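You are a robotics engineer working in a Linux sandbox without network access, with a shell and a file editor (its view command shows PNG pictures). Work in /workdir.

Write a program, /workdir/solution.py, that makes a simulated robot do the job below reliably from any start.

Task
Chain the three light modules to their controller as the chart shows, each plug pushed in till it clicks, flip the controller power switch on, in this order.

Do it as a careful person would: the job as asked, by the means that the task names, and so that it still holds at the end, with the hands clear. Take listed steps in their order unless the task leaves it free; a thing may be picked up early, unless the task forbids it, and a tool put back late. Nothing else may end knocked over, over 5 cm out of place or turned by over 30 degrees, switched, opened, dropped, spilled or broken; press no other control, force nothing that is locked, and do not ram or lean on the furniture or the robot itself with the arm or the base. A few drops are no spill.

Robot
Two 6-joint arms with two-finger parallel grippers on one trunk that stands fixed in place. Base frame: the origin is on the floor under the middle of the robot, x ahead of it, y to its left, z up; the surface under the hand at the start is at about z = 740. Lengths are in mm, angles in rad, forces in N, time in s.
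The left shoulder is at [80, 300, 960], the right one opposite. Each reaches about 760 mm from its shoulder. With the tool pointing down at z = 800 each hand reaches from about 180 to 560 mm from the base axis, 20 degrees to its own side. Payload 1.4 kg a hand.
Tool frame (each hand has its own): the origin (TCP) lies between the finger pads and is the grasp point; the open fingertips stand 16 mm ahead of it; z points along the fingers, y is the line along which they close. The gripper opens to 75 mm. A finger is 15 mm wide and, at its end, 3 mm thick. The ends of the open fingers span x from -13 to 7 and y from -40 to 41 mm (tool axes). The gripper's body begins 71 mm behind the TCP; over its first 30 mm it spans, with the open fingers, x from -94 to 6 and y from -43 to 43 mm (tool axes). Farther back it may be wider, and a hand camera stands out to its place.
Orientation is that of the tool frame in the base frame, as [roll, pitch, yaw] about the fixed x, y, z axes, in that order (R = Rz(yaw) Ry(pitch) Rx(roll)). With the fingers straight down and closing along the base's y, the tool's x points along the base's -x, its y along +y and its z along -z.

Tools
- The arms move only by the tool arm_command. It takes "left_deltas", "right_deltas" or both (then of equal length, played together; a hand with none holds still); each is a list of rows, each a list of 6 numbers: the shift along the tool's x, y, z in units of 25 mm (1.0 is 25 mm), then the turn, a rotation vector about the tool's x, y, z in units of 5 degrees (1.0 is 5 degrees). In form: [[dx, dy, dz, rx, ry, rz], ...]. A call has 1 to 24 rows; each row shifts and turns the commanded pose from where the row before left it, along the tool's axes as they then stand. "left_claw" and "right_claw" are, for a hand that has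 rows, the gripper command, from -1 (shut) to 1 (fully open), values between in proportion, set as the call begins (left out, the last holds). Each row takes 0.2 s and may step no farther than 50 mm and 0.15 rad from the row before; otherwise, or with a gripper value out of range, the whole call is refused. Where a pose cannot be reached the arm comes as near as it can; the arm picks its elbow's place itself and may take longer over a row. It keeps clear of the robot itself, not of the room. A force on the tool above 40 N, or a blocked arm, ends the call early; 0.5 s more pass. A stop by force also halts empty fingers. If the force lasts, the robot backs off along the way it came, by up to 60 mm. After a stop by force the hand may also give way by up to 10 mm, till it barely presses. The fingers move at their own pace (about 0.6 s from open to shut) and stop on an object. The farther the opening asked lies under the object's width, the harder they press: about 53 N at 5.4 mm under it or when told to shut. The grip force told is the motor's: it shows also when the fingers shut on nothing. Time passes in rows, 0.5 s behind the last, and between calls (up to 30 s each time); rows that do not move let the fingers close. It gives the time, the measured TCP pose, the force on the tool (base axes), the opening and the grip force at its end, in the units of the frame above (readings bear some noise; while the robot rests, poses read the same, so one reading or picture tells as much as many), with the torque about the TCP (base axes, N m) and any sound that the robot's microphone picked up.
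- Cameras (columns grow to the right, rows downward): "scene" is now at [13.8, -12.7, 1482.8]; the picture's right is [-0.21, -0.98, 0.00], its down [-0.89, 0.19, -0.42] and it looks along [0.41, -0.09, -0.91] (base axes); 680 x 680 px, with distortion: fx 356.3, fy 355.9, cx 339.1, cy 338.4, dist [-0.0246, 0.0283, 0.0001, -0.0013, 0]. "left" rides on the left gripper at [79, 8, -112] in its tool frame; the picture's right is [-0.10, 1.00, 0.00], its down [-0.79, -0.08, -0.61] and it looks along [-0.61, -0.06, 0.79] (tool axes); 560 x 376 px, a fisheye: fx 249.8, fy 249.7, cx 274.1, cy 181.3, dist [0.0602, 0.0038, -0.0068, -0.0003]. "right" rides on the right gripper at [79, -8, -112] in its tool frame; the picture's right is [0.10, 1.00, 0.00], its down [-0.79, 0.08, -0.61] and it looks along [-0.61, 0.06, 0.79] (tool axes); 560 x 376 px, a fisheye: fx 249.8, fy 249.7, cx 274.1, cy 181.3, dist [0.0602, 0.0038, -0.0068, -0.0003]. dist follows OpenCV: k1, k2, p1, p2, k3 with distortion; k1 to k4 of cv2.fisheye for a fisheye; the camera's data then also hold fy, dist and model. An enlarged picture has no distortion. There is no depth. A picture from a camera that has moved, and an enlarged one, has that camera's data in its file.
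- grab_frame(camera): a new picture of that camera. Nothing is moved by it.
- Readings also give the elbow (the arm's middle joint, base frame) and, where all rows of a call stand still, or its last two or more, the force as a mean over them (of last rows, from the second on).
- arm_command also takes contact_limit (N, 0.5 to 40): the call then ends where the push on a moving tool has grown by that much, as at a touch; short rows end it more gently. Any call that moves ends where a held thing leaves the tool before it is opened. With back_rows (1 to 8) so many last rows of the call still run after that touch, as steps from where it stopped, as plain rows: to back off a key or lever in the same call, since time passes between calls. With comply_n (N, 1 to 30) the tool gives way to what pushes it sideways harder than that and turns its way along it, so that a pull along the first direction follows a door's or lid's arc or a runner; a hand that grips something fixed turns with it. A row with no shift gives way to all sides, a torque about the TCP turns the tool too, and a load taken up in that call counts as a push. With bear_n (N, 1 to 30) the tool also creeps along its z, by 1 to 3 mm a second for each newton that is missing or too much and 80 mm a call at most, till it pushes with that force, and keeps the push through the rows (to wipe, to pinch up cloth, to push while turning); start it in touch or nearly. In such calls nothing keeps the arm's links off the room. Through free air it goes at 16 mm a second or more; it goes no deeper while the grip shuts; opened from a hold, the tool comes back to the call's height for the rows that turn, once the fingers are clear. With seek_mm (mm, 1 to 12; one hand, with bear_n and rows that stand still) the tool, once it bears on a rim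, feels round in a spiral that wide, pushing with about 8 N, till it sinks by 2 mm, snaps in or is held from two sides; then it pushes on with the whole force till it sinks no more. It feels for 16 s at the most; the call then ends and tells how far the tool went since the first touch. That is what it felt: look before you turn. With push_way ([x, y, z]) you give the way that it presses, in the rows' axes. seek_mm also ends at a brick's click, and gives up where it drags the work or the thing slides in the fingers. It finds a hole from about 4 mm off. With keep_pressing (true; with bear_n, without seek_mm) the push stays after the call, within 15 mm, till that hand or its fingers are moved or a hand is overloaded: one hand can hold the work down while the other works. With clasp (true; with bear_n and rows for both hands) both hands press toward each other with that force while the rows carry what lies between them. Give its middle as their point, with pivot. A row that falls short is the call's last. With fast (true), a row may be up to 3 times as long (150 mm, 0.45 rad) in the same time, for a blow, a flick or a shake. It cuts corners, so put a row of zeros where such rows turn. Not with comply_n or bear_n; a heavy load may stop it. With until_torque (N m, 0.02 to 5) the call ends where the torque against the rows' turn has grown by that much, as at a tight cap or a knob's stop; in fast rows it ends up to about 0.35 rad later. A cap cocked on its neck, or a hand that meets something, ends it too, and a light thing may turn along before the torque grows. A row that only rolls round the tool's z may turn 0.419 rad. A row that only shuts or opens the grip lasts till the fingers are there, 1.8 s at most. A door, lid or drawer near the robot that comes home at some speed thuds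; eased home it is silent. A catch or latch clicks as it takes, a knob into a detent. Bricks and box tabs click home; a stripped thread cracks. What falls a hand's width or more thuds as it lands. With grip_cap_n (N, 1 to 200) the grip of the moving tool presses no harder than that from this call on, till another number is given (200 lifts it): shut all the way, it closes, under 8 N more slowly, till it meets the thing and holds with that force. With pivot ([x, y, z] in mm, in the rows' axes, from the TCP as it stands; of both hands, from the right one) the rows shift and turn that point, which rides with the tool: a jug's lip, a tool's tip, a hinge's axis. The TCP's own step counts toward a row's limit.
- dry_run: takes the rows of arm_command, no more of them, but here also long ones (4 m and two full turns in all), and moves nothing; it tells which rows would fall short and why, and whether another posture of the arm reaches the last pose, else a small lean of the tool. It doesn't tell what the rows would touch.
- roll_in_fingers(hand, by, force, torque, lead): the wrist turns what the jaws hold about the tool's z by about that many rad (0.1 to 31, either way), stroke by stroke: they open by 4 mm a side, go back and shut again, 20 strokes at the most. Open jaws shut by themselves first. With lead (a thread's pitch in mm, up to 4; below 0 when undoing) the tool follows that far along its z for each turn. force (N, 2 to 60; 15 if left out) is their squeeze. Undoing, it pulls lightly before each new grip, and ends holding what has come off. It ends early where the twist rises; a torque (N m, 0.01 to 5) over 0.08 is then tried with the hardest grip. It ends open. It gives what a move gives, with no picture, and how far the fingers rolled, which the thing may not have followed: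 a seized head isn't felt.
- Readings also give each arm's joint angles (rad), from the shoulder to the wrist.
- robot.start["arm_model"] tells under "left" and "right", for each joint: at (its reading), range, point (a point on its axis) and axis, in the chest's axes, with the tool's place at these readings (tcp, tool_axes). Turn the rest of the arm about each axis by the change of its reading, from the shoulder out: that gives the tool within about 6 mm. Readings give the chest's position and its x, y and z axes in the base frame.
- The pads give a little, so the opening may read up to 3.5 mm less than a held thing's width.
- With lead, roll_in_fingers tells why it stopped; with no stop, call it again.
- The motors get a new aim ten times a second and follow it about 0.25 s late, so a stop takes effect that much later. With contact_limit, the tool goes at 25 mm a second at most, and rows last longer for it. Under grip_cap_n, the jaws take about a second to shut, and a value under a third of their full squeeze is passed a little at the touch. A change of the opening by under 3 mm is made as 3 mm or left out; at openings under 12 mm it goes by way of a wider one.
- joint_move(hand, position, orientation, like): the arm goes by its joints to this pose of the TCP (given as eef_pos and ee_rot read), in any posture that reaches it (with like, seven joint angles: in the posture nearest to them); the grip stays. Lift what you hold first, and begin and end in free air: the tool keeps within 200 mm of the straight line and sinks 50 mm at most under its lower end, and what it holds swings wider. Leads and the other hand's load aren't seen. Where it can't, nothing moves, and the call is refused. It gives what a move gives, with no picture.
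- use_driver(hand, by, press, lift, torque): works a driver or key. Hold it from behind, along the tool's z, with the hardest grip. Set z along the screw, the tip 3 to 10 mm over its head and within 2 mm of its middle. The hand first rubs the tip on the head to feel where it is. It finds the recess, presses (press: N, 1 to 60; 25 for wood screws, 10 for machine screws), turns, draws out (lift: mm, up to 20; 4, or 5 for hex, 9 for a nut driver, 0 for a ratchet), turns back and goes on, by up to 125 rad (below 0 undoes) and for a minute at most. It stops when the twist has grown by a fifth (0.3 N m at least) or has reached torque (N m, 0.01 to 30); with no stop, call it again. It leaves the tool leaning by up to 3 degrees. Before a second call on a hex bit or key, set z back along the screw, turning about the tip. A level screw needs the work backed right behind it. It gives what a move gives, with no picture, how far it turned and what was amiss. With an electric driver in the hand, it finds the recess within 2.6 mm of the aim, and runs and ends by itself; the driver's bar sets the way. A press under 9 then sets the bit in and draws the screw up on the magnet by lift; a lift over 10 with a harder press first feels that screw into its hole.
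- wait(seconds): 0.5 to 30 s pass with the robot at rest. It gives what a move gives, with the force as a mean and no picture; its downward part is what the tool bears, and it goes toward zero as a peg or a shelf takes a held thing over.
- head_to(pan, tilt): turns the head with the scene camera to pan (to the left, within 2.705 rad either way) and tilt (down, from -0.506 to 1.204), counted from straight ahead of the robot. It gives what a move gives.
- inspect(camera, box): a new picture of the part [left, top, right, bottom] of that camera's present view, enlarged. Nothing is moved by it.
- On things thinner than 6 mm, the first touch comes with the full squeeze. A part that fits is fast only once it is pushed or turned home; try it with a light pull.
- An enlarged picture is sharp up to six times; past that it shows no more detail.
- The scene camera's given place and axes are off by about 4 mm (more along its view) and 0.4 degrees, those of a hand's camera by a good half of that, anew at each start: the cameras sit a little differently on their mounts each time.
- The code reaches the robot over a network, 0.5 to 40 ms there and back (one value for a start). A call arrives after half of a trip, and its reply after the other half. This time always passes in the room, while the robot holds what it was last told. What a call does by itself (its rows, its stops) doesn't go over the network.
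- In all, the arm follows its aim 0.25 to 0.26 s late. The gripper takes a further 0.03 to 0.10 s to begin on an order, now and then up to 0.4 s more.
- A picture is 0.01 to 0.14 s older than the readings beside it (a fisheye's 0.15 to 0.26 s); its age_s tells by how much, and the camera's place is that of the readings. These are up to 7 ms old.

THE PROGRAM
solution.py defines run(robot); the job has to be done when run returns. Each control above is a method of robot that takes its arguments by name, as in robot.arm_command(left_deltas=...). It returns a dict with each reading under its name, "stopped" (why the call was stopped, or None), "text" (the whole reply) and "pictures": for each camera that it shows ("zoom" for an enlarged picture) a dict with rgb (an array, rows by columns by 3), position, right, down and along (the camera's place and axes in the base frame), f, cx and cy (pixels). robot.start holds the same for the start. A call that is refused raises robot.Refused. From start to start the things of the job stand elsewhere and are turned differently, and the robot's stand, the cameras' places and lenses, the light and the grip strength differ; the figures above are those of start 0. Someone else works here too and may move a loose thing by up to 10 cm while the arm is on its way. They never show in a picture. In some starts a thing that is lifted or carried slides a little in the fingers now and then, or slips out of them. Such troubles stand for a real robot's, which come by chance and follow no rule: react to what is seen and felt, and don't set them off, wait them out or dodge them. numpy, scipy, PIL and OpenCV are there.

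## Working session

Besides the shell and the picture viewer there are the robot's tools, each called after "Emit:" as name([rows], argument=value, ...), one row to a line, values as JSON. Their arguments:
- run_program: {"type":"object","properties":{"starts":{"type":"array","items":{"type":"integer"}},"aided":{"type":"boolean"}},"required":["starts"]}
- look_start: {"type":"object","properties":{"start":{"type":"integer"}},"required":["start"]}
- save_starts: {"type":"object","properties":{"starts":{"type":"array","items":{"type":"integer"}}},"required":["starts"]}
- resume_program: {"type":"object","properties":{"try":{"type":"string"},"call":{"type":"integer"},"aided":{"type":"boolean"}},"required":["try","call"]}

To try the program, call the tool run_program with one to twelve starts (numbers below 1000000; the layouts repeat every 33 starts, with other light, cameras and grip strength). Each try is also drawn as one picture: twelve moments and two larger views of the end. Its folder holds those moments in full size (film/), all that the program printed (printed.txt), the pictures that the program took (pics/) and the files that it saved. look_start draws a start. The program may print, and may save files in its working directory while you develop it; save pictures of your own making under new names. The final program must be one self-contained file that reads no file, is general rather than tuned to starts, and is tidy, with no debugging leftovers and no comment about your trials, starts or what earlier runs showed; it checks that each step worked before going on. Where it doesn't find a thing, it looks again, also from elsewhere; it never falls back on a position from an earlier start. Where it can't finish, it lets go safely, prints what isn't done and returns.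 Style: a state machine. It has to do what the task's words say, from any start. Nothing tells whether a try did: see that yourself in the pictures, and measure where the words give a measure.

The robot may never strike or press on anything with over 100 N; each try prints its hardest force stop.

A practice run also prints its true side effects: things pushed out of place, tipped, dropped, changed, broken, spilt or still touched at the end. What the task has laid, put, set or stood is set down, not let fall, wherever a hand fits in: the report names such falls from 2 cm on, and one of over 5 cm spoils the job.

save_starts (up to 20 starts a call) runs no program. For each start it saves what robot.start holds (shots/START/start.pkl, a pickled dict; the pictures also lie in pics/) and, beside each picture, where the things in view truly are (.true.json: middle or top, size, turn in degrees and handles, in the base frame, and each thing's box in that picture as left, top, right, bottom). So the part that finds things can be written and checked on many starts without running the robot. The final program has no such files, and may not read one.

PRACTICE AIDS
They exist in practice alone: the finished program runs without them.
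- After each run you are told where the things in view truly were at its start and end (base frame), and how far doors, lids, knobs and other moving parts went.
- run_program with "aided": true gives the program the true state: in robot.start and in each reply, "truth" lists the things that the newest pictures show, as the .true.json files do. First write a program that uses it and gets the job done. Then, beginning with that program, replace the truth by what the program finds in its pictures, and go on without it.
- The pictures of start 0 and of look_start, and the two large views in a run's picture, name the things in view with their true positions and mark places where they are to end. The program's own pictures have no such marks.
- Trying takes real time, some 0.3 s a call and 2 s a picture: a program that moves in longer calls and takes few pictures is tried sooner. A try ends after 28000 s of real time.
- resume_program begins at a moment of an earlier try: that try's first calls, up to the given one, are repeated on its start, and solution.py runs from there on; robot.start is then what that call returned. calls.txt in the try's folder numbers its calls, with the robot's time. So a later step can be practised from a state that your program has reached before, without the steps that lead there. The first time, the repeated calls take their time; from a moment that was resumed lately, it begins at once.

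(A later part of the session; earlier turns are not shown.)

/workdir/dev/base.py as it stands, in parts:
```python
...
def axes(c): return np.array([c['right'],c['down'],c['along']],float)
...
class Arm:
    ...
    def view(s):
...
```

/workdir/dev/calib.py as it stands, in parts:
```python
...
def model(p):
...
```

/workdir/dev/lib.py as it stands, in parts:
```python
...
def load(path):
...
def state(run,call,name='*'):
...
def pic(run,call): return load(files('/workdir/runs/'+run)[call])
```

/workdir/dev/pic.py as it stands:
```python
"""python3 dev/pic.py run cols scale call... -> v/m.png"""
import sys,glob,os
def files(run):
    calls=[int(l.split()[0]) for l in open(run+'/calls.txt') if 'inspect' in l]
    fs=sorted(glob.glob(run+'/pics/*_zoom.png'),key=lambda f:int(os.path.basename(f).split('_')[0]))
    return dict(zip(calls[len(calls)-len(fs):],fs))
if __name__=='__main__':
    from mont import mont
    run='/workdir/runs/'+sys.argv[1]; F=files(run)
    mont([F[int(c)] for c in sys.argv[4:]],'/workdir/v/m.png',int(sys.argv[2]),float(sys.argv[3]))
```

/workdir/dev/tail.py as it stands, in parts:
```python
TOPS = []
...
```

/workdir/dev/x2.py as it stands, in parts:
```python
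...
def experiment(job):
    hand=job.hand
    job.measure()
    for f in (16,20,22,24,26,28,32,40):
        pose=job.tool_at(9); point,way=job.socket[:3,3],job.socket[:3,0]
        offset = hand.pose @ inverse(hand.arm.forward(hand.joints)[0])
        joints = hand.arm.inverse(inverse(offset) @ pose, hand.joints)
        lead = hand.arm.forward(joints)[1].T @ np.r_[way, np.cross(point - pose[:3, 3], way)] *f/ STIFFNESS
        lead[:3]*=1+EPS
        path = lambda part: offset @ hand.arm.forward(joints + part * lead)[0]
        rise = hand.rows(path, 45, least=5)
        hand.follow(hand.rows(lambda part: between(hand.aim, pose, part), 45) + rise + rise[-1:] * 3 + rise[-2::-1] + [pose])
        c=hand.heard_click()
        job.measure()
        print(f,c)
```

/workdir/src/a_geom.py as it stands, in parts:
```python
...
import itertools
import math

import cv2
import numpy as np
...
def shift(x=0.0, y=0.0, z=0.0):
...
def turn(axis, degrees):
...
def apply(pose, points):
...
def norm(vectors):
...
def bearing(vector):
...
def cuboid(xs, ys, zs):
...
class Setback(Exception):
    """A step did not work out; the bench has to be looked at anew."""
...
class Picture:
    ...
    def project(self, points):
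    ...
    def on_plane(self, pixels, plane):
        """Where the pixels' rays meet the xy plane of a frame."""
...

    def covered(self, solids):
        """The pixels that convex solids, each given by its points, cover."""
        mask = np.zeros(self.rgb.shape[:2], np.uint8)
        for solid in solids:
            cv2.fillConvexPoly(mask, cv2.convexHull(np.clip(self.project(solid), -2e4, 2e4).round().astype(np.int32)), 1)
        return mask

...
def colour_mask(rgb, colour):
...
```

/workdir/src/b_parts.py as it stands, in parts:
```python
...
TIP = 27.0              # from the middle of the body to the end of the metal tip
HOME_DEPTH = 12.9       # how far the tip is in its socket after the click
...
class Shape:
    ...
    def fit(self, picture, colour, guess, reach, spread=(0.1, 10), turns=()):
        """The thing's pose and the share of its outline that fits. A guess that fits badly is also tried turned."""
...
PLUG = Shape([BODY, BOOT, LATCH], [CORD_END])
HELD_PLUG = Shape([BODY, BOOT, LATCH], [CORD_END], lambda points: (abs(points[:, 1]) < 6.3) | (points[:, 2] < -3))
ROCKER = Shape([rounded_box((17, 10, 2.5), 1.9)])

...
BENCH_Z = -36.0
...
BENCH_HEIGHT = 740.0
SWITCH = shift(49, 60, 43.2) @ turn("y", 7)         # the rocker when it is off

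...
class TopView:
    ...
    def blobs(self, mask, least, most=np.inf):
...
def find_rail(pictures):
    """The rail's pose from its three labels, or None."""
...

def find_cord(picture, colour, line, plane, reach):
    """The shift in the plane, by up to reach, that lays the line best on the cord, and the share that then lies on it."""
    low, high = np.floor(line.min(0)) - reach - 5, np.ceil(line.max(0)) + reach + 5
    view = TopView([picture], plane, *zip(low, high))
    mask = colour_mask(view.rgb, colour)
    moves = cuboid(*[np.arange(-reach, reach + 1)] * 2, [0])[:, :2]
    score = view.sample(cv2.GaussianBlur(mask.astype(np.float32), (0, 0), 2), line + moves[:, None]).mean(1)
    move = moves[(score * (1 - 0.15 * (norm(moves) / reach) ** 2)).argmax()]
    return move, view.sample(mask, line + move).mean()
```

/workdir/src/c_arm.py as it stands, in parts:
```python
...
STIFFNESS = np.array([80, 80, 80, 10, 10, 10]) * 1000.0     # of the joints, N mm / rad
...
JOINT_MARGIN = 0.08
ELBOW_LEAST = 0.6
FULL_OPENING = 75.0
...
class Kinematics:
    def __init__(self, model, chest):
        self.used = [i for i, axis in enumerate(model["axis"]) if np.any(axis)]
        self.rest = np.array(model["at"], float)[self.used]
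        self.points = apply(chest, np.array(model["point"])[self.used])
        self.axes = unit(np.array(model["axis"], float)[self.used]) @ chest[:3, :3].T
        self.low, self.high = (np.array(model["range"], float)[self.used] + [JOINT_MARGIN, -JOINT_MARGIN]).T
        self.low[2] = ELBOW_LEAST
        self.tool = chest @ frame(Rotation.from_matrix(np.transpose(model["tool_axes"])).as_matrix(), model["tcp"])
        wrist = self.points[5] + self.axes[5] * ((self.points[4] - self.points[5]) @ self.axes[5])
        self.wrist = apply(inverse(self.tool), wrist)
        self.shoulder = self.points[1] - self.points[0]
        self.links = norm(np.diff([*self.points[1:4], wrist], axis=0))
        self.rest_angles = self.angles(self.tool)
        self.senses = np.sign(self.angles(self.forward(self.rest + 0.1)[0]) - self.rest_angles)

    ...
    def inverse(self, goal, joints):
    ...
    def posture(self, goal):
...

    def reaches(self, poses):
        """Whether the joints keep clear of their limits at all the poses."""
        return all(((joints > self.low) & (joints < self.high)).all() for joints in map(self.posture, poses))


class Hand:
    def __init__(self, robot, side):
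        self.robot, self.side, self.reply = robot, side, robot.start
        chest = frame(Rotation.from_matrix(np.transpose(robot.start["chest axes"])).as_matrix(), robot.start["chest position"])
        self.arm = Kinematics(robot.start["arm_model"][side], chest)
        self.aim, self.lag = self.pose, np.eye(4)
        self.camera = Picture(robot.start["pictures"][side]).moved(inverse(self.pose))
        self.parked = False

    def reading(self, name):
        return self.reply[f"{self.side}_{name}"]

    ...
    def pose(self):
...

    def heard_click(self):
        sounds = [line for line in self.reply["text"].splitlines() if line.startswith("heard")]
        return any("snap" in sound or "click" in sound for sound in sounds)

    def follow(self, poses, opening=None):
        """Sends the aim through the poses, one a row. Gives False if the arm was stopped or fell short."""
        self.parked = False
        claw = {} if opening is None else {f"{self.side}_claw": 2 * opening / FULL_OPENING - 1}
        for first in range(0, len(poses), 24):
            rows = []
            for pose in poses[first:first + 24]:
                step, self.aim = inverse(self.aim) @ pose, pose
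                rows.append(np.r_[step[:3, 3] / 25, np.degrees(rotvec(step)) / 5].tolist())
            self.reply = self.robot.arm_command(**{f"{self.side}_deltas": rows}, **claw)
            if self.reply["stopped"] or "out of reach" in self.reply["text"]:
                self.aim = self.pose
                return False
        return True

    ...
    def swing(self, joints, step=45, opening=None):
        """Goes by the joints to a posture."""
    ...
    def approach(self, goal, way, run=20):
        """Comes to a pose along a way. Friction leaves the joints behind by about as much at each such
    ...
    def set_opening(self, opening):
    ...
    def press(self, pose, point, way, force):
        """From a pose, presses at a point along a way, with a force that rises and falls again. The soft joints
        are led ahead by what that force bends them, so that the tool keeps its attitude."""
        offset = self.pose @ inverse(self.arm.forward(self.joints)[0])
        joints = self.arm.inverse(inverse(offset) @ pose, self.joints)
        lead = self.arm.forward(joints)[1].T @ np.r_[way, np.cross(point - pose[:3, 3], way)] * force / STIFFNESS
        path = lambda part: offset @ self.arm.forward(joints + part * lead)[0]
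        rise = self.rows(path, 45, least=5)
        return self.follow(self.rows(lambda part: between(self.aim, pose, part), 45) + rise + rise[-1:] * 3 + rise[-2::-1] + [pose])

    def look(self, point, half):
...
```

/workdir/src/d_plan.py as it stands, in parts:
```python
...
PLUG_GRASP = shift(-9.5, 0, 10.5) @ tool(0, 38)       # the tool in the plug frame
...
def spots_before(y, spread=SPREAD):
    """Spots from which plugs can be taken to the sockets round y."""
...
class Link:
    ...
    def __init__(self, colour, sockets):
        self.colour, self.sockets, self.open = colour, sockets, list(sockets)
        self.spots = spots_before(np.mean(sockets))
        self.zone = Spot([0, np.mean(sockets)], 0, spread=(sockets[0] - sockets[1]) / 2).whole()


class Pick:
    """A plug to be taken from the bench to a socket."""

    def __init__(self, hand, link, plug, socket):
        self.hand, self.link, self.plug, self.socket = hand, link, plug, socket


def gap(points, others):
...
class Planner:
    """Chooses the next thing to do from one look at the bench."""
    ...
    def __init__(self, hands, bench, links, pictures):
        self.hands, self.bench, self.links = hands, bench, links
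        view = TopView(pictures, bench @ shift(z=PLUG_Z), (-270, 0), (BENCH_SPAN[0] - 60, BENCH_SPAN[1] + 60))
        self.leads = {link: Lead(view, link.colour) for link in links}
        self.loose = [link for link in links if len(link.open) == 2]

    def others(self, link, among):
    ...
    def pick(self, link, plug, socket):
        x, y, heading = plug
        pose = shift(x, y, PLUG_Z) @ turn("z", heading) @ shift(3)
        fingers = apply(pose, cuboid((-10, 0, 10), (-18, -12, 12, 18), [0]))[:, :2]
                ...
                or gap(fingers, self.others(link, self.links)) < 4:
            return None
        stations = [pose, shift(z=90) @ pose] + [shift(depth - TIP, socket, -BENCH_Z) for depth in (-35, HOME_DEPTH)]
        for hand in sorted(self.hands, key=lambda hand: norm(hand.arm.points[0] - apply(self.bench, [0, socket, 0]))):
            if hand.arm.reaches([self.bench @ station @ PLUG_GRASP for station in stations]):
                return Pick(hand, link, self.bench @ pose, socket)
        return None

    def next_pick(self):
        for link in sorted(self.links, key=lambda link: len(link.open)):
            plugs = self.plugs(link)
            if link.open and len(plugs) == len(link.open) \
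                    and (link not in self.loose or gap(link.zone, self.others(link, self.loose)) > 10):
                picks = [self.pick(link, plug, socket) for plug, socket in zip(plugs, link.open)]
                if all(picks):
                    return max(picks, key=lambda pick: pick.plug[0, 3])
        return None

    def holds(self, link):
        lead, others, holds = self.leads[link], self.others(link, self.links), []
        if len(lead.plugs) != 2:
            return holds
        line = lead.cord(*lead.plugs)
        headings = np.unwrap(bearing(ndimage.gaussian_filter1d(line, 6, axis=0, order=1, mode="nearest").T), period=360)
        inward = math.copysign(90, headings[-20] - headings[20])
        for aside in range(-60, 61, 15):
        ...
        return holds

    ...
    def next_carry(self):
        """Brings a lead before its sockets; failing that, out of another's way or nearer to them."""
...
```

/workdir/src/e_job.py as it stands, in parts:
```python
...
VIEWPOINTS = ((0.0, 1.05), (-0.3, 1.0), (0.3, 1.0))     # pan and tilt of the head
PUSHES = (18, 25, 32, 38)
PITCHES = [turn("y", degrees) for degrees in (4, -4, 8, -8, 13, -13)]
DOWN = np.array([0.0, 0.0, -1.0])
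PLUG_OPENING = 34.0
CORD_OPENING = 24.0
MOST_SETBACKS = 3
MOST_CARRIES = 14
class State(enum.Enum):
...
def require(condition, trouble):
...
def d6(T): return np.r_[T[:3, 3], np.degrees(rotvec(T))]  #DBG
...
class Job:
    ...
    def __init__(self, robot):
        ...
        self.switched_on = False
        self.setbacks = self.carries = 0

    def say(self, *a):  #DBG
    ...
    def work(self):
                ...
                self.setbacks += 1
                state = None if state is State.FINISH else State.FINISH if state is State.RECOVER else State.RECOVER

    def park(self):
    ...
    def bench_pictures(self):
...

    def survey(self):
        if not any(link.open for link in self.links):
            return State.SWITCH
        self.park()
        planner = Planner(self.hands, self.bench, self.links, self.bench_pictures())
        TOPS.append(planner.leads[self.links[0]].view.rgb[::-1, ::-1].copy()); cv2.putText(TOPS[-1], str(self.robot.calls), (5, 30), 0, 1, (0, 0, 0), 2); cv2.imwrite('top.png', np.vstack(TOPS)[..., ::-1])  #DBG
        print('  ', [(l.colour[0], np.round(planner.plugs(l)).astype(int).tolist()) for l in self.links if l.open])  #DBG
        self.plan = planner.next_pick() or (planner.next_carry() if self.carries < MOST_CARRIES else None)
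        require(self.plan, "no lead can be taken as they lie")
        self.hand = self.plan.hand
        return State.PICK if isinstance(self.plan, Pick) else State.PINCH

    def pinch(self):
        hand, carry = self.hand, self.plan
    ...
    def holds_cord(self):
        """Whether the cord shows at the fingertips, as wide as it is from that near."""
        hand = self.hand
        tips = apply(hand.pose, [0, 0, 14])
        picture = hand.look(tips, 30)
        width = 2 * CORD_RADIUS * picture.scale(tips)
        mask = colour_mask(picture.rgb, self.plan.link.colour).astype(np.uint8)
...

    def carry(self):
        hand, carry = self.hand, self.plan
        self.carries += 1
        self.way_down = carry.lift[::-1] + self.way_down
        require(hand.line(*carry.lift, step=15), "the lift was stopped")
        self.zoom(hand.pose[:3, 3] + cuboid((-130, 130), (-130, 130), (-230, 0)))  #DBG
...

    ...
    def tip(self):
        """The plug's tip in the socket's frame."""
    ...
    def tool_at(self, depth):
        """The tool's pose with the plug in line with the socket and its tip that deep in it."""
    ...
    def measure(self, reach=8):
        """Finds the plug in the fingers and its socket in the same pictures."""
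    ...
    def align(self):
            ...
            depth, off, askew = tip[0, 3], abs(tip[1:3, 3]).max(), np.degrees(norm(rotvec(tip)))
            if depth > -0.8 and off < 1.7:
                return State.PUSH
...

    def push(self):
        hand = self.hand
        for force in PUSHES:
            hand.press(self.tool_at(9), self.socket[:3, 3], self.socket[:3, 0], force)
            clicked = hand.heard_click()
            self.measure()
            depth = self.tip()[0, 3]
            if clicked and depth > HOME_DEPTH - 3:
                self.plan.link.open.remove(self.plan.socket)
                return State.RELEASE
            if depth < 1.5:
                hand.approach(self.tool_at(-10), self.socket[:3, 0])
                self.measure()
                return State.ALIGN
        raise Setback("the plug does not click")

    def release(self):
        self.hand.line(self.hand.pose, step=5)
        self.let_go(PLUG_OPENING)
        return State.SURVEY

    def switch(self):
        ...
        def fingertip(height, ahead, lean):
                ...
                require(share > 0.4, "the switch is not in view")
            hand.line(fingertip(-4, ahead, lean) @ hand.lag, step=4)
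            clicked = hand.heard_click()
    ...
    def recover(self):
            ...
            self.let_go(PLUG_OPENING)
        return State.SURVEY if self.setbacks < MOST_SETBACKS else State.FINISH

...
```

```bash
cd /workdir; cat runs/023_start0/printed.txt | sed 's/ *$//' | cut -c1-200
```

```text
   tip [ 1.6  0.4 -0.2 -0.3 -2.8  0. ] 0.79 0.88 H  | #57 op15.0
   tip [ 8.9  0.6 -0.2  0.4  0.5  0.4] 0.80 0.89 H [-10.2  -1.7  11.   -0.3   3.4] | #60 op15.0
16 False
   tip [ 9.2  0.6 -0.1  0.4  0.3  0.2] 0.79 0.88 H [-10.4  -1.6  10.8  -0.3   3.4] | #63 op15.0
20 False
   tip [ 9.3  0.6  0.1  0.  -0.1 -0.1] 0.79 0.88 H [-10.1  -1.6  10.8  -0.2   3.4] | #66 op15.0
22 False
   tip [7.3 0.6 0.  0.1 1.1 0.1] 0.81 0.87 H [-10.1  -1.3  11.   -0.3   3.3] | #69 op15.0 stopped in row 10 (right hand): the arm was blocked; th
24 False
   tip [3.3 0.7 0.5 0.1 3.4 0.1] 0.81 0.85 H  | #72 op15.0 stopped in row 9 (right hand): the arm was blocked; the
26 False
   tip [12.7  0.9 -0.   0.4  3.4 -0. ] 0.81 0.84 H [-10.6  -1.5  11.   -0.   -2.9] | #75 op15.0 stopped in row 10 (right hand): the arm was blocked; th heard: snap
28 True
   tip [12.8 -0.1 -0.8  0.2  3.3  0.1] 0.89 0.85 H [-11.   -1.4  11.8   0.6  -7.1] | #78 op14.8 stopped in row 10 (right hand): the arm was blocked; th
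32 False
   tip [13.   0.1 -1.   0.1  3.7  0.3] 0.96 0.83 H [-12.4  -1.3  12.5   1.1 -11.5] | #81 op14.8 stopped in row 10 (right hand): the arm was blocked; th
40 False
```

```bash
cd /workdir; sed -i 's/^EPS=.*/EPS=0.1/; s/point,way=job.socket\[:3,3\],job.socket\[:3,0\]/point,way=apply(job.socket,[9,0,0]),(job.socket@turn("y",7))[:3,0]/' dev/x2.py; ./mk resume 021_start0 55 dev/x2.py
```

```text
runs/021_start0/st_055_PUSH.pkl
1273 solution.py
```

Emit:
resume_program(try="021_start0", call=55)

```text
start 0: the program ran to its end; ended at 97 s after 26 calls; force stops 0; side effects: wj blue lead a is still touched; picture: runs/024_start0/film.png
truly, at the start (base frame, mm): yellow patch lead middle [371.0, -136.0, 743.0]; yellow plug middle [326.0, -40.0, 747.0], turned -3.0 degrees; yellow plug middle [426.0, -45.0, 747.0], turned -3.0 degrees; blue patch lead middle [409.0, -346.0, 743.0]; blue plug middle [426.0, -451.0, 747.0], turned 161.0 degrees; blue plug middle [331.0, -418.0, 747.0], turned 161.0 degrees; red patch lead middle [336.0, 43.0, 743.0]; red plug middle [335.0, 149.0, 747.0], turned -27.0 degrees; red plug middle [423.0, 103.0, 747.0], turned -27.0 degrees; controller power switch middle [555.0, 220.0, 819.0], turned to -7.0 degrees (shut -7.0, open 7.0); wiring chart middle [758.0, -177.0, 873.0], turned -87.0 degrees
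truly, at the end (base frame, mm): yellow patch lead middle [371.0, -136.0, 743.0]; yellow plug middle [326.0, -40.0, 747.0], turned -3.0 degrees; yellow plug middle [426.0, -45.0, 747.0], turned -3.0 degrees; blue patch lead middle [376.0, -279.0, 755.0]; blue plug middle [492.0, -245.0, 777.0], turned -90.0 degrees; blue plug middle [433.0, -366.0, 747.0], turned -111.0 degrees; red patch lead middle [336.0, 43.0, 743.0]; red plug middle [335.0, 149.0, 747.0], turned -27.0 degrees; red plug middle [423.0, 103.0, 747.0], turned -27.0 degrees; controller power switch middle [555.0, 220.0, 819.0], turned to -7.0 degrees (shut -7.0, open 7.0); wiring chart middle [758.0, -177.0, 873.0], turned -87.0 degrees
truly, parts that move: controller power switch turns from -7 (shut) to 7 (open) degrees: -7 at the start, -7 to -7 on the way, -7 at the end
```

```bash
cd /workdir; cat runs/024_start0/printed.txt | sed 's/ *$//' | cut -c1-200
```

```text
   tip [ 1.6  0.4 -0.2 -0.3 -2.8  0. ] 0.79 0.88 H  | #57 op15.0
   tip [ 8.1  1.  -0.2  0.3 -0.   0.4] 0.79 0.86 H [-9.7 -1.4 10.9 -0.2  3.3] | #60 op15.0
16 False
   tip [ 9.5  0.1 -0.2  0.  -0.1 -0. ] 0.81 0.90 H [-10.3  -1.9  10.8  -0.2   3.4] | #63 op15.0
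20 False
   tip [ 9.2  0.4  0.   0.  -0.1  0.1] 0.79 0.87 H [-10.2  -1.3  10.9  -0.2   3.3] | #66 op15.0
22 False
   tip [ 9.8  0.1  0.2  0.1 -0.3  0. ] 0.81 0.87 H [-10.3  -1.6  10.9  -0.3   3.4] | #69 op15.0
24 False
   tip [13.   0.6  0.2  0.2 -0.6  0.1] 0.80 0.88 H [-9.9 -1.  10.8 -0.4  3.2] | #72 op15.0 stopped in row 11 (right hand): the arm was blocked; th heard: snap
26 True
   tip [13.   0.7  0.1  0.2 -0.3  0.1] 0.80 0.88 H [-9.8 -1.1 10.8 -0.3  3.1] | #75 op15.0 stopped in row 9 (right hand): the arm was blocked; the
28 False
   tip [12.8  0.9  0.5  0.3  0.9  0.3] 0.81 0.85 H [-10.4  -1.4  10.8  -0.3   1.8] | #78 op15.0 stopped in row 10 (right hand): the arm was blocked; th
32 False
   tip [13.1  0.7 -0.6  0.1  4.1  0.1] 0.84 0.88 H [-11.   -1.4  10.9   0.   -2.8] | #81 op15.0 stopped in row 9 (right hand): the arm was blocked; the
40 False
```

```bash
cd /workdir; sed -i 's/turn("y",7)/turn("y",12)/; s/for f in (.*):/for f in (16,22,24,26,32,40,48):/' dev/x2.py; ./mk resume 021_start0 55 dev/x2.py
```

```text
runs/021_start0/st_055_PUSH.pkl
1273 solution.py
```

Emit:
resume_program(try="021_start0", call=55)

```text
start 0: the program ran to its end; ended at 94 s after 23 calls; force stops 0; side effects: wj blue lead a is still touched; picture: runs/025_start0/film.png
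truly, at the start (base frame, mm): yellow patch lead middle [371.0, -136.0, 743.0]; yellow plug middle [326.0, -40.0, 747.0], turned -3.0 degrees; yellow plug middle [426.0, -45.0, 747.0], turned -3.0 degrees; blue patch lead middle [409.0, -346.0, 743.0]; blue plug middle [426.0, -451.0, 747.0], turned 161.0 degrees; blue plug middle [331.0, -418.0, 747.0], turned 161.0 degrees; red patch lead middle [336.0, 43.0, 743.0]; red plug middle [335.0, 149.0, 747.0], turned -27.0 degrees; red plug middle [423.0, 103.0, 747.0], turned -27.0 degrees; controller power switch middle [555.0, 220.0, 819.0], turned to -7.0 degrees (shut -7.0, open 7.0); wiring chart middle [758.0, -177.0, 873.0], turned -87.0 degrees
truly, at the end (base frame, mm): yellow patch lead middle [371.0, -136.0, 743.0]; yellow plug middle [326.0, -40.0, 747.0], turned -3.0 degrees; yellow plug middle [426.0, -45.0, 747.0], turned -3.0 degrees; blue patch lead middle [376.0, -279.0, 755.0]; blue plug middle [492.0, -245.0, 777.0], turned -90.0 degrees; blue plug middle [433.0, -366.0, 747.0], turned -111.0 degrees; red patch lead middle [336.0, 43.0, 743.0]; red plug middle [335.0, 149.0, 747.0], turned -27.0 degrees; red plug middle [423.0, 103.0, 747.0], turned -27.0 degrees; controller power switch middle [555.0, 220.0, 819.0], turned to -7.0 degrees (shut -7.0, open 7.0); wiring chart middle [758.0, -177.0, 873.0], turned -87.0 degrees
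truly, parts that move: controller power switch turns from -7 (shut) to 7 (open) degrees: -7 at the start, -7 to -7 on the way, -7 at the end
```

```bash
cd /workdir; cat runs/025_start0/printed.txt | sed 's/ *$//' | cut -c1-200
```

```text
   tip [ 1.6  0.4 -0.2 -0.3 -2.8  0. ] 0.79 0.88 H  | #57 op15.0
   tip [ 8.8  0.5 -0.1  0.1  0.2  0.3] 0.79 0.88 H [-10.2  -1.7  11.   -0.1   3.4] | #60 op15.0
16 False
   tip [ 9.   0.7 -0.1  0.4  0.1  0.2] 0.79 0.87 H [-10.3  -1.5  10.8  -0.3   3.5] | #63 op15.0
22 False
   tip [10.1  0.1  0.3  0.3 -0.5 -0.1] 0.81 0.84 H [-10.1  -0.9  10.7  -0.2   3.6] | #66 op15.0
24 False
   tip [13.1  0.4 -0.   0.2 -0.8  0.2] 0.80 0.88 H [-9.7 -1.6 10.9 -0.3  3.5] | #69 op15.0  heard: snap
26 True
   tip [12.9  0.8  0.3  0.3 -0.3  0.2] 0.80 0.86 H [-10.4  -1.3  10.6  -0.3   3.4] | #72 op15.0 stopped in row 10 (right hand): the arm was blocked; th
32 False
   tip [12.4  0.   0.7  0.1  1.8  0.1] 0.82 0.86 H [-10.   -1.2  10.6  -0.3   1.5] | #75 op15.0 stopped in row 9 (right hand): the arm was blocked; the
40 False
   tip [13.2  1.  -0.4  0.3  3.2  0.2] 0.83 0.86 H [-11.   -1.4  11.2  -0.1  -2.6] | #78 op15.0 stopped in row 9 (right hand): the arm was blocked; the
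48 False
```

```bash
cd /workdir
tail -22 runs/020_start19/calls.txt | tr '\n' ';'; cd dev; python3 pic.py 020_start19 3 0.75 321 323 327 329 333 334
```

```text
313 396.0 s inspect;314 396.1 s inspect;315 397.1 s arm_command;316 398.4 s arm_command;317 400.7 s arm_command;318 404.3 s arm_command;319 408.8 s arm_command;320 411.1 s arm_command;321 411.1 s inspect;322 412.9 s arm_command;323 412.9 s inspect;324 415.1 s arm_command;325 415.1 s inspect;326 418.5 s arm_command;327 418.5 s inspect;328 420.2 s arm_command;329 420.2 s inspect;330 421.6 s arm_command;331 426.1 s arm_command;332 426.1 s inspect;333 426.2 s inspect;334 426.2 s inspect;
```

View /workdir/v/m.png

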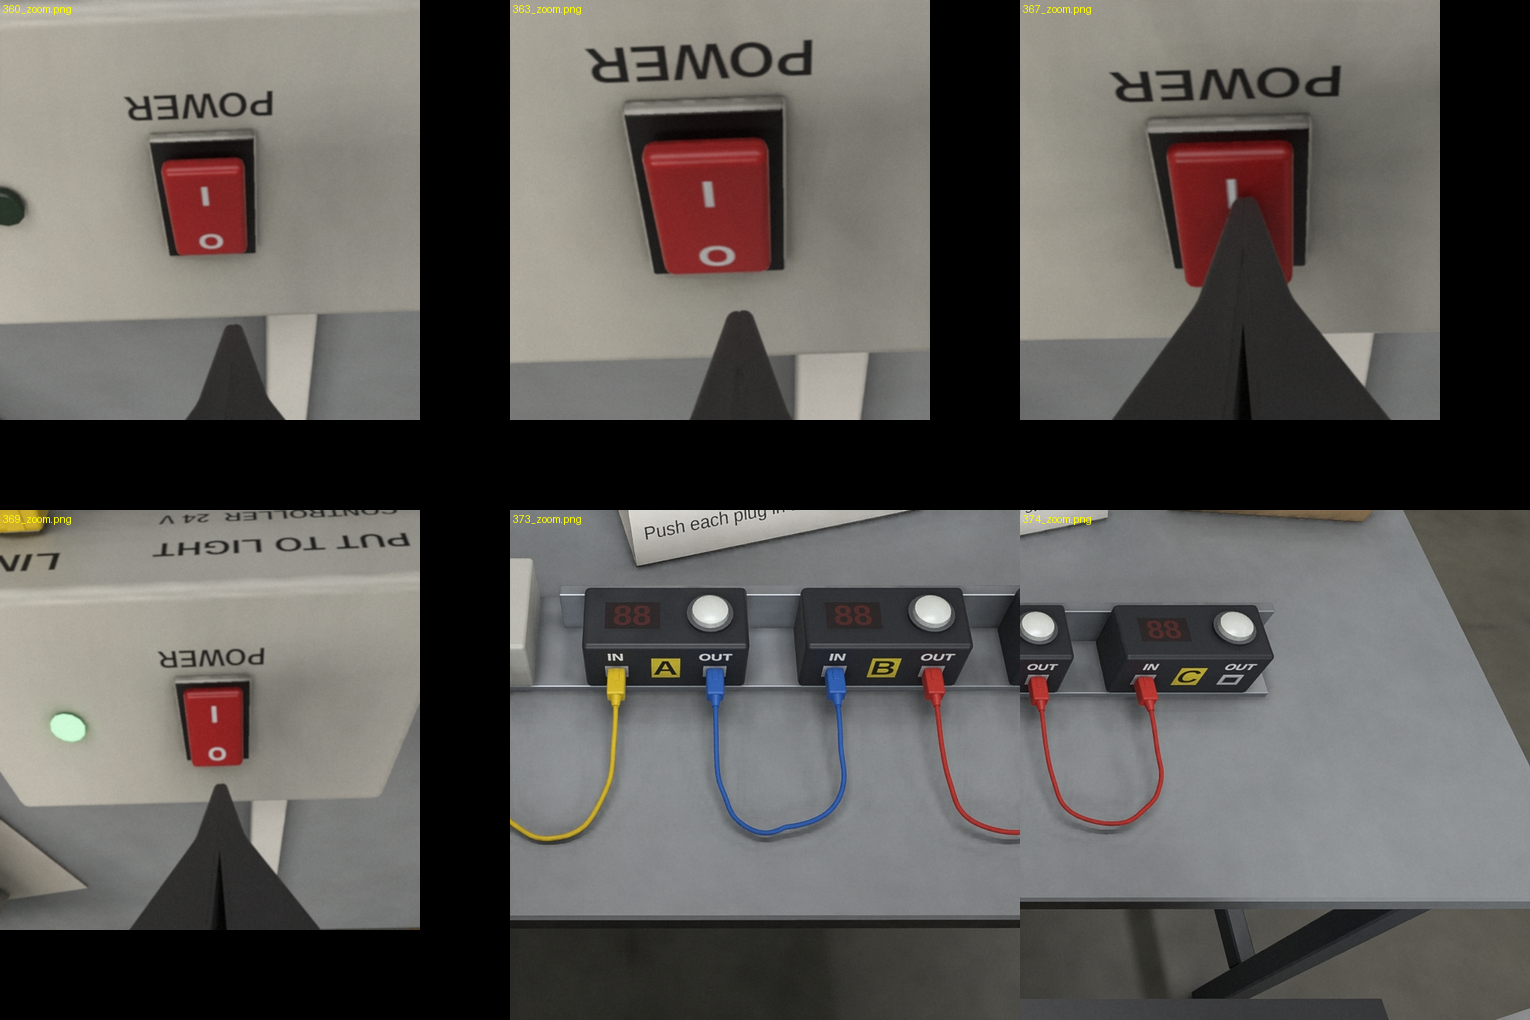

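```bash
cd /workdir/dev; cat > p4.py <<'E'
exec(open('/workdir/dev/lib.py').read())
for run,c0,c1,sw in (('020_start19',321,329,None),('020_start30',307,313,None)):
    p=pic(run,c0); g=shift(*(p.place+p.axes[2]*190))@turn('y',7)
    for _ in range(3): g,s=ROCKER.fit(p,'red',g,20,(0.05,20))
    print(d6(g),s)
    for c in (c0,c1):
        q=pic(run,c); r,gg,b=np.moveaxis(q.rgb.astype(int),-1,0); m=(gg-(r+b)/2>8)
        for px in blobs(m,150):
            print(c,px,q.rgb[int(px[1]),int(px[0])], q.on_plane(px,shift(z=g[2,3]-1))-g[:3,3])
for run in ('020_start19','020_start30'):
    F=files('/workdir/runs/'+run); ks=sorted(F)
    ps=[load(F[k]) for k in ks[-3:]]; rail=find_rail(ps); print(d6(rail))
    for q in (load(F[ks[0]]),ps[0]):
        r,gg,b=np.moveaxis(q.rgb.astype(int),-1,0); m=(gg-(r+b)/2>8)&(gg>r)&(gg>b)
        for px in blobs(m,40): print(px,q.rgb[int(px[1]),int(px[0])], apply(inverse(rail),q.on_plane(px,rail@shift(z=42))))
E
python3 p4.py
```

```text
[597.8 214.8 860.5   0.    7.    0. ] 0.0
321 [ 13.  280.9] [41 53 42] [-83.1 -24.7  -1. ]
329 [ 88.6 286.3] [208 250 216] [-87.1 -26.3  -1. ]
329 [29.3 14. ] [182 150  28] [-130.4  -17.8   -1. ]
[593.8 116.9 852.7   0.    7.    0. ] 0.0
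307 [ 53.7 268.6] [52 65 54] [-85.3 -26.7  -1. ]
313 [104.1 510.6] [111 129  95] [ 13.2 -53.1  -1. ]
313 [ 76.  294.5] [218 255 234] [-100.3  -16.6   -1. ]
313 [ 7.8 36.2] [139 118  31] [-141.2   -6.8   -1. ]
[505.2 163.1 780.1   0.1  -0.1   0.2]
[553.3 129.5] [44 59 48] [48.9  4.5 42. ]
[554.2 129.8] [202 253 220] [48.5  4.  42. ]
[505.5  57.6 773.4  -0.1  -0.1  -0.4]
```

```bash
cd /workdir/dev; cat > p5.py <<'E'
exec(open('/workdir/dev/lib.py').read())
import re
np.set_printoptions(precision=2)
for run in sys.argv[1:]:
    F=files('/workdir/runs/'+run)
    for l in open(f'/workdir/runs/{run}/printed.txt'):
        m=re.match(r'\s+(yellow|red|blue) (left|right) to',l)
        if m: colour=m[1]
        m=re.match(r'\s+(plug) .*#(\d+)',l)
        if not m: continue
        out=[]
        for c,d in ((int(m[2])-2,175),(int(m[2]),155),(int(m[2])+2,148)):
            p=load(F[c]); g=shift(*(p.place+p.axes[2]*d))@turn('z',bearing(p.axes[2]))
            for _ in range(3): g,s=PLUG.fit(p,colour,g,25)
            out.append(np.array([PLUG.fit(p,colour,g@turn('x',a),8)[1] for a in (0,180,90,-90)]))
        print(run,colour[0],*out)
E
python3 p5.py 020_start0 020_start19 020_start30
```

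```text
020_start0 b [0. 0. 0. 0.] [0.98 0.91 0.54 0.7 ] [0.99 0.9  0.63 0.67]
020_start0 b [0. 0. 0. 0.] [0.98 0.91 0.57 0.63] [0.99 0.91 0.5  0.61]
020_start0 r [0.41 0.41 0.24 0.27] [0.99 0.92 0.6  0.69] [0.97 0.9  0.53 0.66]
020_start0 r [0.43 0.43 0.23 0.36] [0.99 0.91 0.5  0.72] [0.99 0.92 0.56 0.6 ]
020_start0 y [0.17 0.17 0.17 0.16] [0.99 0.9  0.64 0.63] [0.98 0.9  0.62 0.62]
020_start0 y [1.   0.94 0.59 0.57] [0.93 0.85 0.61 0.6 ] [0.94 0.85 0.59 0.53]
020_start19 y [0. 0. 0. 0.] [0.92 0.86 0.59 0.44] [0.92 0.84 0.6  0.45]
020_start19 y [0. 0. 0. 0.] [0.98 0.9  0.6  0.46] [0.93 0.85 0.58 0.43]
020_start19 b [0.18 0.18 0.19 0.24] [0.97 0.9  0.55 0.71] [0.96 0.88 0.4  0.65]
020_start19 b [0.03 0.03 0.04 0.04] [0.96 0.89 0.45 0.58] [0.96 0.89 0.45 0.58]
020_start19 r [0.17 0.17 0.19 0.2 ] [0.97 0.89 0.51 0.65] [0.98 0.91 0.51 0.62]
020_start19 r [0.12 0.12 0.17 0.15] [0.98 0.91 0.55 0.7 ] [0.99 0.92 0.52 0.71]
020_start30 y [0.93 0.87 0.5  0.6 ] [0.94 0.86 0.49 0.68] [0.94 0.87 0.59 0.6 ]
020_start30 y [0. 0. 0. 0.] [0.97 0.91 0.63 0.5 ] [0.99 0.9  0.54 0.45]
020_start30 b [0.59 0.59 0.34 0.39] [0.95 0.9  0.54 0.69] [0.98 0.9  0.58 0.66]
020_start30 b [1.   0.93 0.39 0.54] [0.97 0.91 0.62 0.64] [0.96 0.89 0.33 0.63]
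020_start30 r [0.99 0.75 0.33 0.4 ] [0.98 0.92 0.55 0.65] [0.98 0.9  0.51 0.68]
020_start30 r [1.   0.93 0.62 0.54] [0.98 0.91 0.49 0.63] [0.98 0.89 0.55 0.59]
```

```bash
cd /workdir; cat > dev/ed.py <<'E'
def edit(path,*pairs):
    path='/workdir/src/'+path; s=open(path).read()
    for a,b in zip(pairs[::2],pairs[1::2]):
        assert s.count(a)==1,(s.count(a),a); s=s.replace(a,b)
    open(path,'w').write(s)
def method(path,name,text):
    import re
    path='/workdir/src/'+path; s=open(path).read()
    m=list(re.finditer(r'^    def %s\(.*?(?=^    def |^    @|^\n\n\S|\Z)'%name,s,re.S|re.M)); assert len(m)==1,(name,len(m)); m=m[0]
    tail='\n' if s[m.end():].startswith('    ') else ''
    open(path,'w').write(s[:m.start()]+text.strip('\n')+'\n'+tail+s[m.end():])
E
cd dev; python3 - <<'E'
from ed import *
edit('c_arm.py',
'''PARK = ''','''FLEX = np.array([1.1, 1.1, 1.1, 1, 1, 1])                   # the long links bend as well
PARK = ''',
'''        self.parked = False

    def reading''','''        self.parked = False
        self.clicks = 0

    def reading''',
'''    def heard_click(self):
        sounds = [line for line in self.reply["text"].splitlines() if line.startswith("heard")]
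        return any("snap" in sound or "click" in sound for sound in sounds)

''','',
'''            if self.reply["stopped"] or''','''            self.clicks += bool(re.search("heard.*(snap|click)", self.reply["text"]))
            if self.reply["stopped"] or''',
'''* force / STIFFNESS
''','''* force * FLEX / STIFFNESS
        lead *= next((part for part in np.arange(1, 0, -0.05) if self.arm.within(joints + part * lead, 0)), 0)
''',
'''        self.low, self.high = (np.array(model["range"], float)[self.used] + [JOINT_MARGIN, -JOINT_MARGIN]).T
''','''        self.low, self.high = np.array(model["range"], float)[self.used].T
''',
'''    def reaches(self, poses):
        """Whether the joints keep clear of their limits at all the poses."""
        return all(((joints > self.low) & (joints < self.high)).all() for joints in map(self.posture, poses))
''','''    def within(self, joints, margin):
        return ((joints > self.low + margin) & (joints < self.high - margin)).all()

    def reaches(self, poses):
        """Whether the joints keep clear of their limits at all the poses."""
        return all(self.within(self.posture(pose), JOINT_MARGIN) for pose in poses)
''','ELBOW_LEAST = 0.6','ELBOW_LEAST = 0.52')
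edit('a_geom.py','import math\n','import math\nimport re\n',
'''    def covered(self, solids):''','''    def share(self, mask, points):
        """The share of the points that fall on the mask."""
        return ndimage.map_coordinates(mask.astype(np.float32), self.project(points).T[::-1], order=0).mean()

    def covered(self, solids):''')
edit('b_parts.py','''SWITCH = shift''','''LAMP = np.array([0, -55.5, -1])                     # the controller's lamp, from the rocker
SWITCH = shift''',
'''def find_cord(''','''def sits_in(pictures, colour, socket):
    """Whether a plug of that colour stands out of a socket."""
    body = apply(socket, cuboid(np.arange(-26, -10, 2), (-4, 0, 4), [5]))
    return any(picture.share(colour_mask(picture.rgb, colour), body) > 0.6 for picture in pictures)


def lamp_is_lit(picture):
    """Whether a bright green patch shows on the pale housing."""
    red, green, _ = np.moveaxis(cv2.GaussianBlur(picture.rgb.astype(np.float32), (0, 0), 2), -1, 0)
    return bool(blobs((green - red > np.median(green - red) + 18) & (green > np.median(green)), 0.003 * green.size))


def find_cord(''',
'''ROCKER = ''','''ROLLS = (0, 180, 90, -90)
ROCKER = ''')
edit('d_plan.py',
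'''        self.spots = spots_before(np.mean(sockets))
''','''        self.roll = 0       # in degrees, of a plug that was seen not to lie latch up
        self.spots = spots_before(np.mean(sockets))
''',
'''    """A plug to be taken from the bench to a socket."""

    def __init__(self, hand, link, plug, socket):
        self.hand, self.link, self.plug, self.socket = hand, link, plug, socket
''','''    """A plug to be taken to a socket, or one that sticks in it already."""

    def __init__(self, hand, link, plug, socket, sticking=False):
        self.hand, self.link, self.plug, self.socket, self.sticking = hand, link, plug, socket, sticking
        self.partner = None     # the lead's other plug, while that is loose too
''',
'''        self.loose = [link for link in links if len(link.open) == 2]
''','''        self.filled = [y for link in links for y in link.sockets if sits_in(pictures, link.colour, bench @ shift(0, y, -BENCH_Z))]
        for link in links:
            if len(self.plugs(link)) > len(link.open):
                link.open = [y for y in link.sockets if y in link.open or y not in self.filled]
        self.loose = [link for link in links if len(link.open) == 2]
''',
'''        stations = [pose, shift(z=90) @ pose] + [shift(depth - TIP, socket, -BENCH_Z) for depth in (-35, HOME_DEPTH)]
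        for hand in sorted(self.hands, key=lambda hand: norm(hand.arm.points[0] - apply(self.bench, [0, socket, 0]))):
            if hand.arm.reaches([self.bench @ station @ PLUG_GRASP for station in stations]):
                return Pick(hand, link, self.bench @ pose, socket)
        return None
''','''        return self.handed(link, pose, socket)

    def handed(self, link, pose, socket, sticking=False):
        stations = [pose, shift(z=90) @ pose] + [shift(depth - TIP, socket, -BENCH_Z) for depth in (-35, HOME_DEPTH)]
        for hand in sorted(self.hands, key=lambda hand: norm(hand.arm.points[0] - apply(self.bench, [0, socket, 0]))):
            if hand.arm.reaches([self.bench @ station @ PLUG_GRASP for station in stations]):
                return Pick(hand, link, self.bench @ pose, socket, sticking)
        return None
''')
method('d_plan.py','next_pick','''
    def next_pick(self):
        for link in sorted(self.links, key=lambda link: len(link.open)):
            plugs = self.plugs(link)
            sticking = [y for y in link.open if y in self.filled]
            if sticking and len(plugs) < len(link.open):
                return self.handed(link, shift(8 - TIP, sticking[0], -BENCH_Z), sticking[0], sticking=True)
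            if link.open and len(plugs) == len(link.open) and not link.roll \\
                    and (link not in self.loose or gap(link.zone, self.others(link, self.loose)) > 10):
                picks = [self.pick(link, plug, socket) for plug, socket in zip(plugs, link.open)]
                if all(picks):
                    first, *rest = sorted(picks, key=lambda pick: -pick.plug[0, 3])
                    first.partner = rest[0] if rest else None
                    return first
        return None
''')
edit('d_plan.py','inward = math.copysign(90, headings[-20] - headings[20])','inward = math.copysign(90, headings[-20] - headings[20]) + (180 if link.roll == 180 else 0)')
edit('e_job.py','PUSHES = (18, 25, 32, 38)','PUSHES = (16, 28, 36, 46, 46)\nPUSH_DIP = 11.0         # degrees; the push then runs from the pads to the tip and does not pitch the plug',
'MOST_SETBACKS = 3','MOST_SETBACKS = 5',
'''        self.setbacks = self.carries = 0
''','''        self.setbacks = self.carries = self.entries = 0
''',
'''                state = None if state is State.FINISH else State.FINISH if state is State.RECOVER else State.RECOVER
''','''                state = State.RECOVER if state is not State.RECOVER else State.FINISH
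''',
'''        self.carries += 1
''','''        self.carries += 1
        carry.link.roll = 0
''')
method('e_job.py','survey','''
    def survey(self):
        self.park()
        planner = Planner(self.hands, self.bench, self.links, self.bench_pictures())
        TOPS.append(planner.leads[self.links[0]].view.rgb[::-1, ::-1].copy()); cv2.putText(TOPS[-1], str(self.robot.calls), (5, 30), 0, 1, (0, 0, 0), 2); cv2.imwrite('top.png', np.vstack(TOPS)[..., ::-1])  #DBG
        print('  ', [(l.colour[0], np.round(planner.plugs(l)).astype(int).tolist()) for l in self.links if l.open], planner.filled)  #DBG
        if not any(link.open for link in self.links):
            return State.SWITCH
        self.plan = planner.next_pick() or (planner.next_carry() if self.carries < MOST_CARRIES else None)
        require(self.plan, "no lead can be taken as they lie")
        self.hand = self.plan.hand
        return State.PICK if isinstance(self.plan, Pick) else State.PINCH
''')
method('e_job.py','pick','''
    def hover(self, pick):
        """Brings the open fingers over a plug. Gives the plug's pose, provided that its latch is up."""
        self.hand = hand = pick.hand
        link, plug = pick.link, pick.plug
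        hand.swing(hand.arm.posture(shift(z=90) @ plug @ PLUG_GRASP), opening=PLUG_OPENING)
        for height, reach in ((50, 25), (20, 12)):
            require(hand.approach(shift(z=height) @ plug @ PLUG_GRASP, DOWN), "the hand did not get above the plug")
            picture = hand.look(plug[:3, 3], 20 + reach)
            fits = {roll: PLUG.fit(picture, link.colour, plug @ turn("x", roll), reach) for roll in ROLLS}
            roll = max(ROLLS, key=lambda roll: fits[roll][1] + (0.02 if roll == 0 else 0))
            plug, share = fits[roll][0] @ turn("x", -roll), fits[roll][1]
            self.say('plug', d6(inverse(pick.plug) @ plug), [round(fits[r][1], 2) for r in ROLLS]) if height < 25 or share < .8 else 0  #DBG
            require(share > 0.45, "the plug is not where it was")
        link.roll = roll if share > 0.7 and not pick.sticking else 0
        require(not link.roll, "the plug does not lie latch up")
        return plug

    def pick(self):
        pick = self.plan
        print('  ', pick.link.colour, pick.hand.side, 'to', pick.socket, 'STICKING' * pick.sticking)  #DBG
        if pick.partner:
            self.hover(pick.partner)
            self.hand.line(shift(z=60) @ self.hand.aim)
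            if self.hand is not pick.hand:
                self.park()
        plug, hand = self.hover(pick), pick.hand
        for _ in range(3):
            hand.approach(plug @ PLUG_GRASP, DOWN, 15)
            plug, share = PLUG.fit(hand.look(plug[:3, 3], 35), pick.link.colour, plug, 10)
            require(share > 0.45, "the plug is not between the fingers")
            miss = apply(inverse(plug), hand.pose[:3, 3]) - PLUG_GRASP[:3, 3]
            self.say('miss', miss, round(share, 2))  #DBG
            if (abs(miss) < (3, 4, 2.5)).all():
                break
        hand.set_opening(0)
        require(12 < hand.reading("opening") < 18, "the fingers did not close on the plug's sides")
        self.held = inverse(hand.pose) @ plug
        self.held[1, 3] = hand.clicks = self.entries = 0
        self.socket = self.rail @ shift(y=pick.socket)
        if not pick.sticking:
            lifted = shift(*self.rail[:3, :3] @ [min(0, -30 - self.tip()[0, 3]), 0, 22]) @ hand.aim
            self.way_down = [self.tool_at(-40), lifted, shift(z=-18) @ lifted]
            require(hand.line(lifted, step=10), "the lift was stopped")
            hand.lag = np.eye(4)
            require(hand.approach(self.tool_at(-30), self.socket[:3, 0]), "the plug did not get before its socket")
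        self.measure(25)
        return State.ALIGN
''')
edit('e_job.py','''        hand = self.hand
        for _ in range(12):
''','''        hand = self.hand
        self.entries += 1
        for _ in range(12 if self.entries < 4 else 0):
''','''            if depth > -0.8 and off < 1.7:''','''            if depth > 5 or depth > -0.8 and off < 1.7:''')
method('e_job.py','push','''
    def push(self):
        """The plug is home when it has clicked, or when hard pushes leave it at full depth."""
        hand, full = self.hand, 0
        for force in PUSHES:
            line = self.socket @ shift(9) @ turn("y", PUSH_DIP)
            hand.press(self.tool_at(9), line[:3, 3], line[:3, 0], force)
            self.measure()
            depth = self.tip()[0, 3]
            full = full + 1 if depth > HOME_DEPTH - 0.7 else 0
            if hand.clicks and depth > HOME_DEPTH - 3 or full > 2:
                self.plan.link.open.remove(self.plan.socket)
                return State.RELEASE
            if depth < 1.5:
                hand.approach(self.tool_at(-10), self.socket[:3, 0])
                self.measure()
                return State.ALIGN
        self.way_down = []
        raise Setback("the plug does not click")
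''')
edit('e_job.py','''            clicked = hand.heard_click()
            self.say('touch'); hand.look(rocker[:3, 3], 35)  #DBG
            if not clicked:
                hand.press(hand.pose, apply(hand.pose, [6, 0, 16]), DOWN, force)
                clicked = hand.heard_click()
                self.say('press', force); hand.look(rocker[:3, 3], 35)  #DBG
            hand.line(shift(z=40) @ hand.aim, step=10)
            hand.look(rocker[:3, 3], 70)  #DBG
            if clicked:
                self.switched_on = True
                hand.line(shift(z=60) @ hand.aim)
                self.park()  #DBG
                self.bench_pictures()  #DBG
                return State.FINISH
''','''            self.say('touch')  #DBG
            if not hand.clicks:
                hand.press(hand.pose, apply(hand.pose, [6, 0, 16]), DOWN, force)
                self.say('press', force)  #DBG
            hand.line(shift(z=40) @ hand.aim, step=10)
            self.switched_on = lamp_is_lit(hand.look(rocker[:3, 3] + self.rail[:3, :3] @ LAMP, 20))
            if self.switched_on:
                hand.line(shift(z=60) @ hand.aim)
                self.park()
                return State.FINISH
''','''            hand.line(fingertip(-4, ahead, lean)''','''            hand.clicks = 0
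            hand.line(fingertip(-4, ahead, lean)''',
'''        return State.SURVEY if self.setbacks''','''        return State.ORIENT if self.setbacks''')
E
cd ..; cat > dev/sum.py <<'E'
"""python3 dev/sum.py NNN: compact digest of a batch"""
import sys,glob,re
for d in sorted(glob.glob('/workdir/runs/%s_start*'%sys.argv[1]),key=lambda d:int(d.split('start')[-1])):
    out=[];n=0;p=0;mins=1;pitch=0
    for l in open(d+'/printed.txt'):
        l=l.rstrip()
        if not l: continue
        m=re.match(r'\s+(yellow|red|blue) (left|right) (at|to) ?(-?\d+)?',l)
        if m:
            if n: out[-1]+='(%d)'%n
            n=0; out.append(m[1][0]+m[2][0].upper()+(m[4] if m[3]=='to' else '~')+('!stick' if 'STICK' in l else ''))
        elif l.startswith('   tip'): n+=1
        elif l.startswith('   press'): out.append('P'+l.split()[1])
        elif l.startswith('SWITCH'):
            if n: out[-1]+='(%d)'%n
            n=0; out.append('SW')
        elif l.startswith('RECOVER'): out.append('@'+l.split()[1])
        elif not l.startswith(('  ','SURVEY','ORIENT')): out.append('<<'+l[:150]+'>>')
        if 'heard' in l and not re.search('heard: (snap|click)$',l): out.append('['+l[l.index('heard'):][7:40]+']')
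    print(d.split('/')[-1],' '.join(out))
E
./mk
```

```text
1313 solution.py
```

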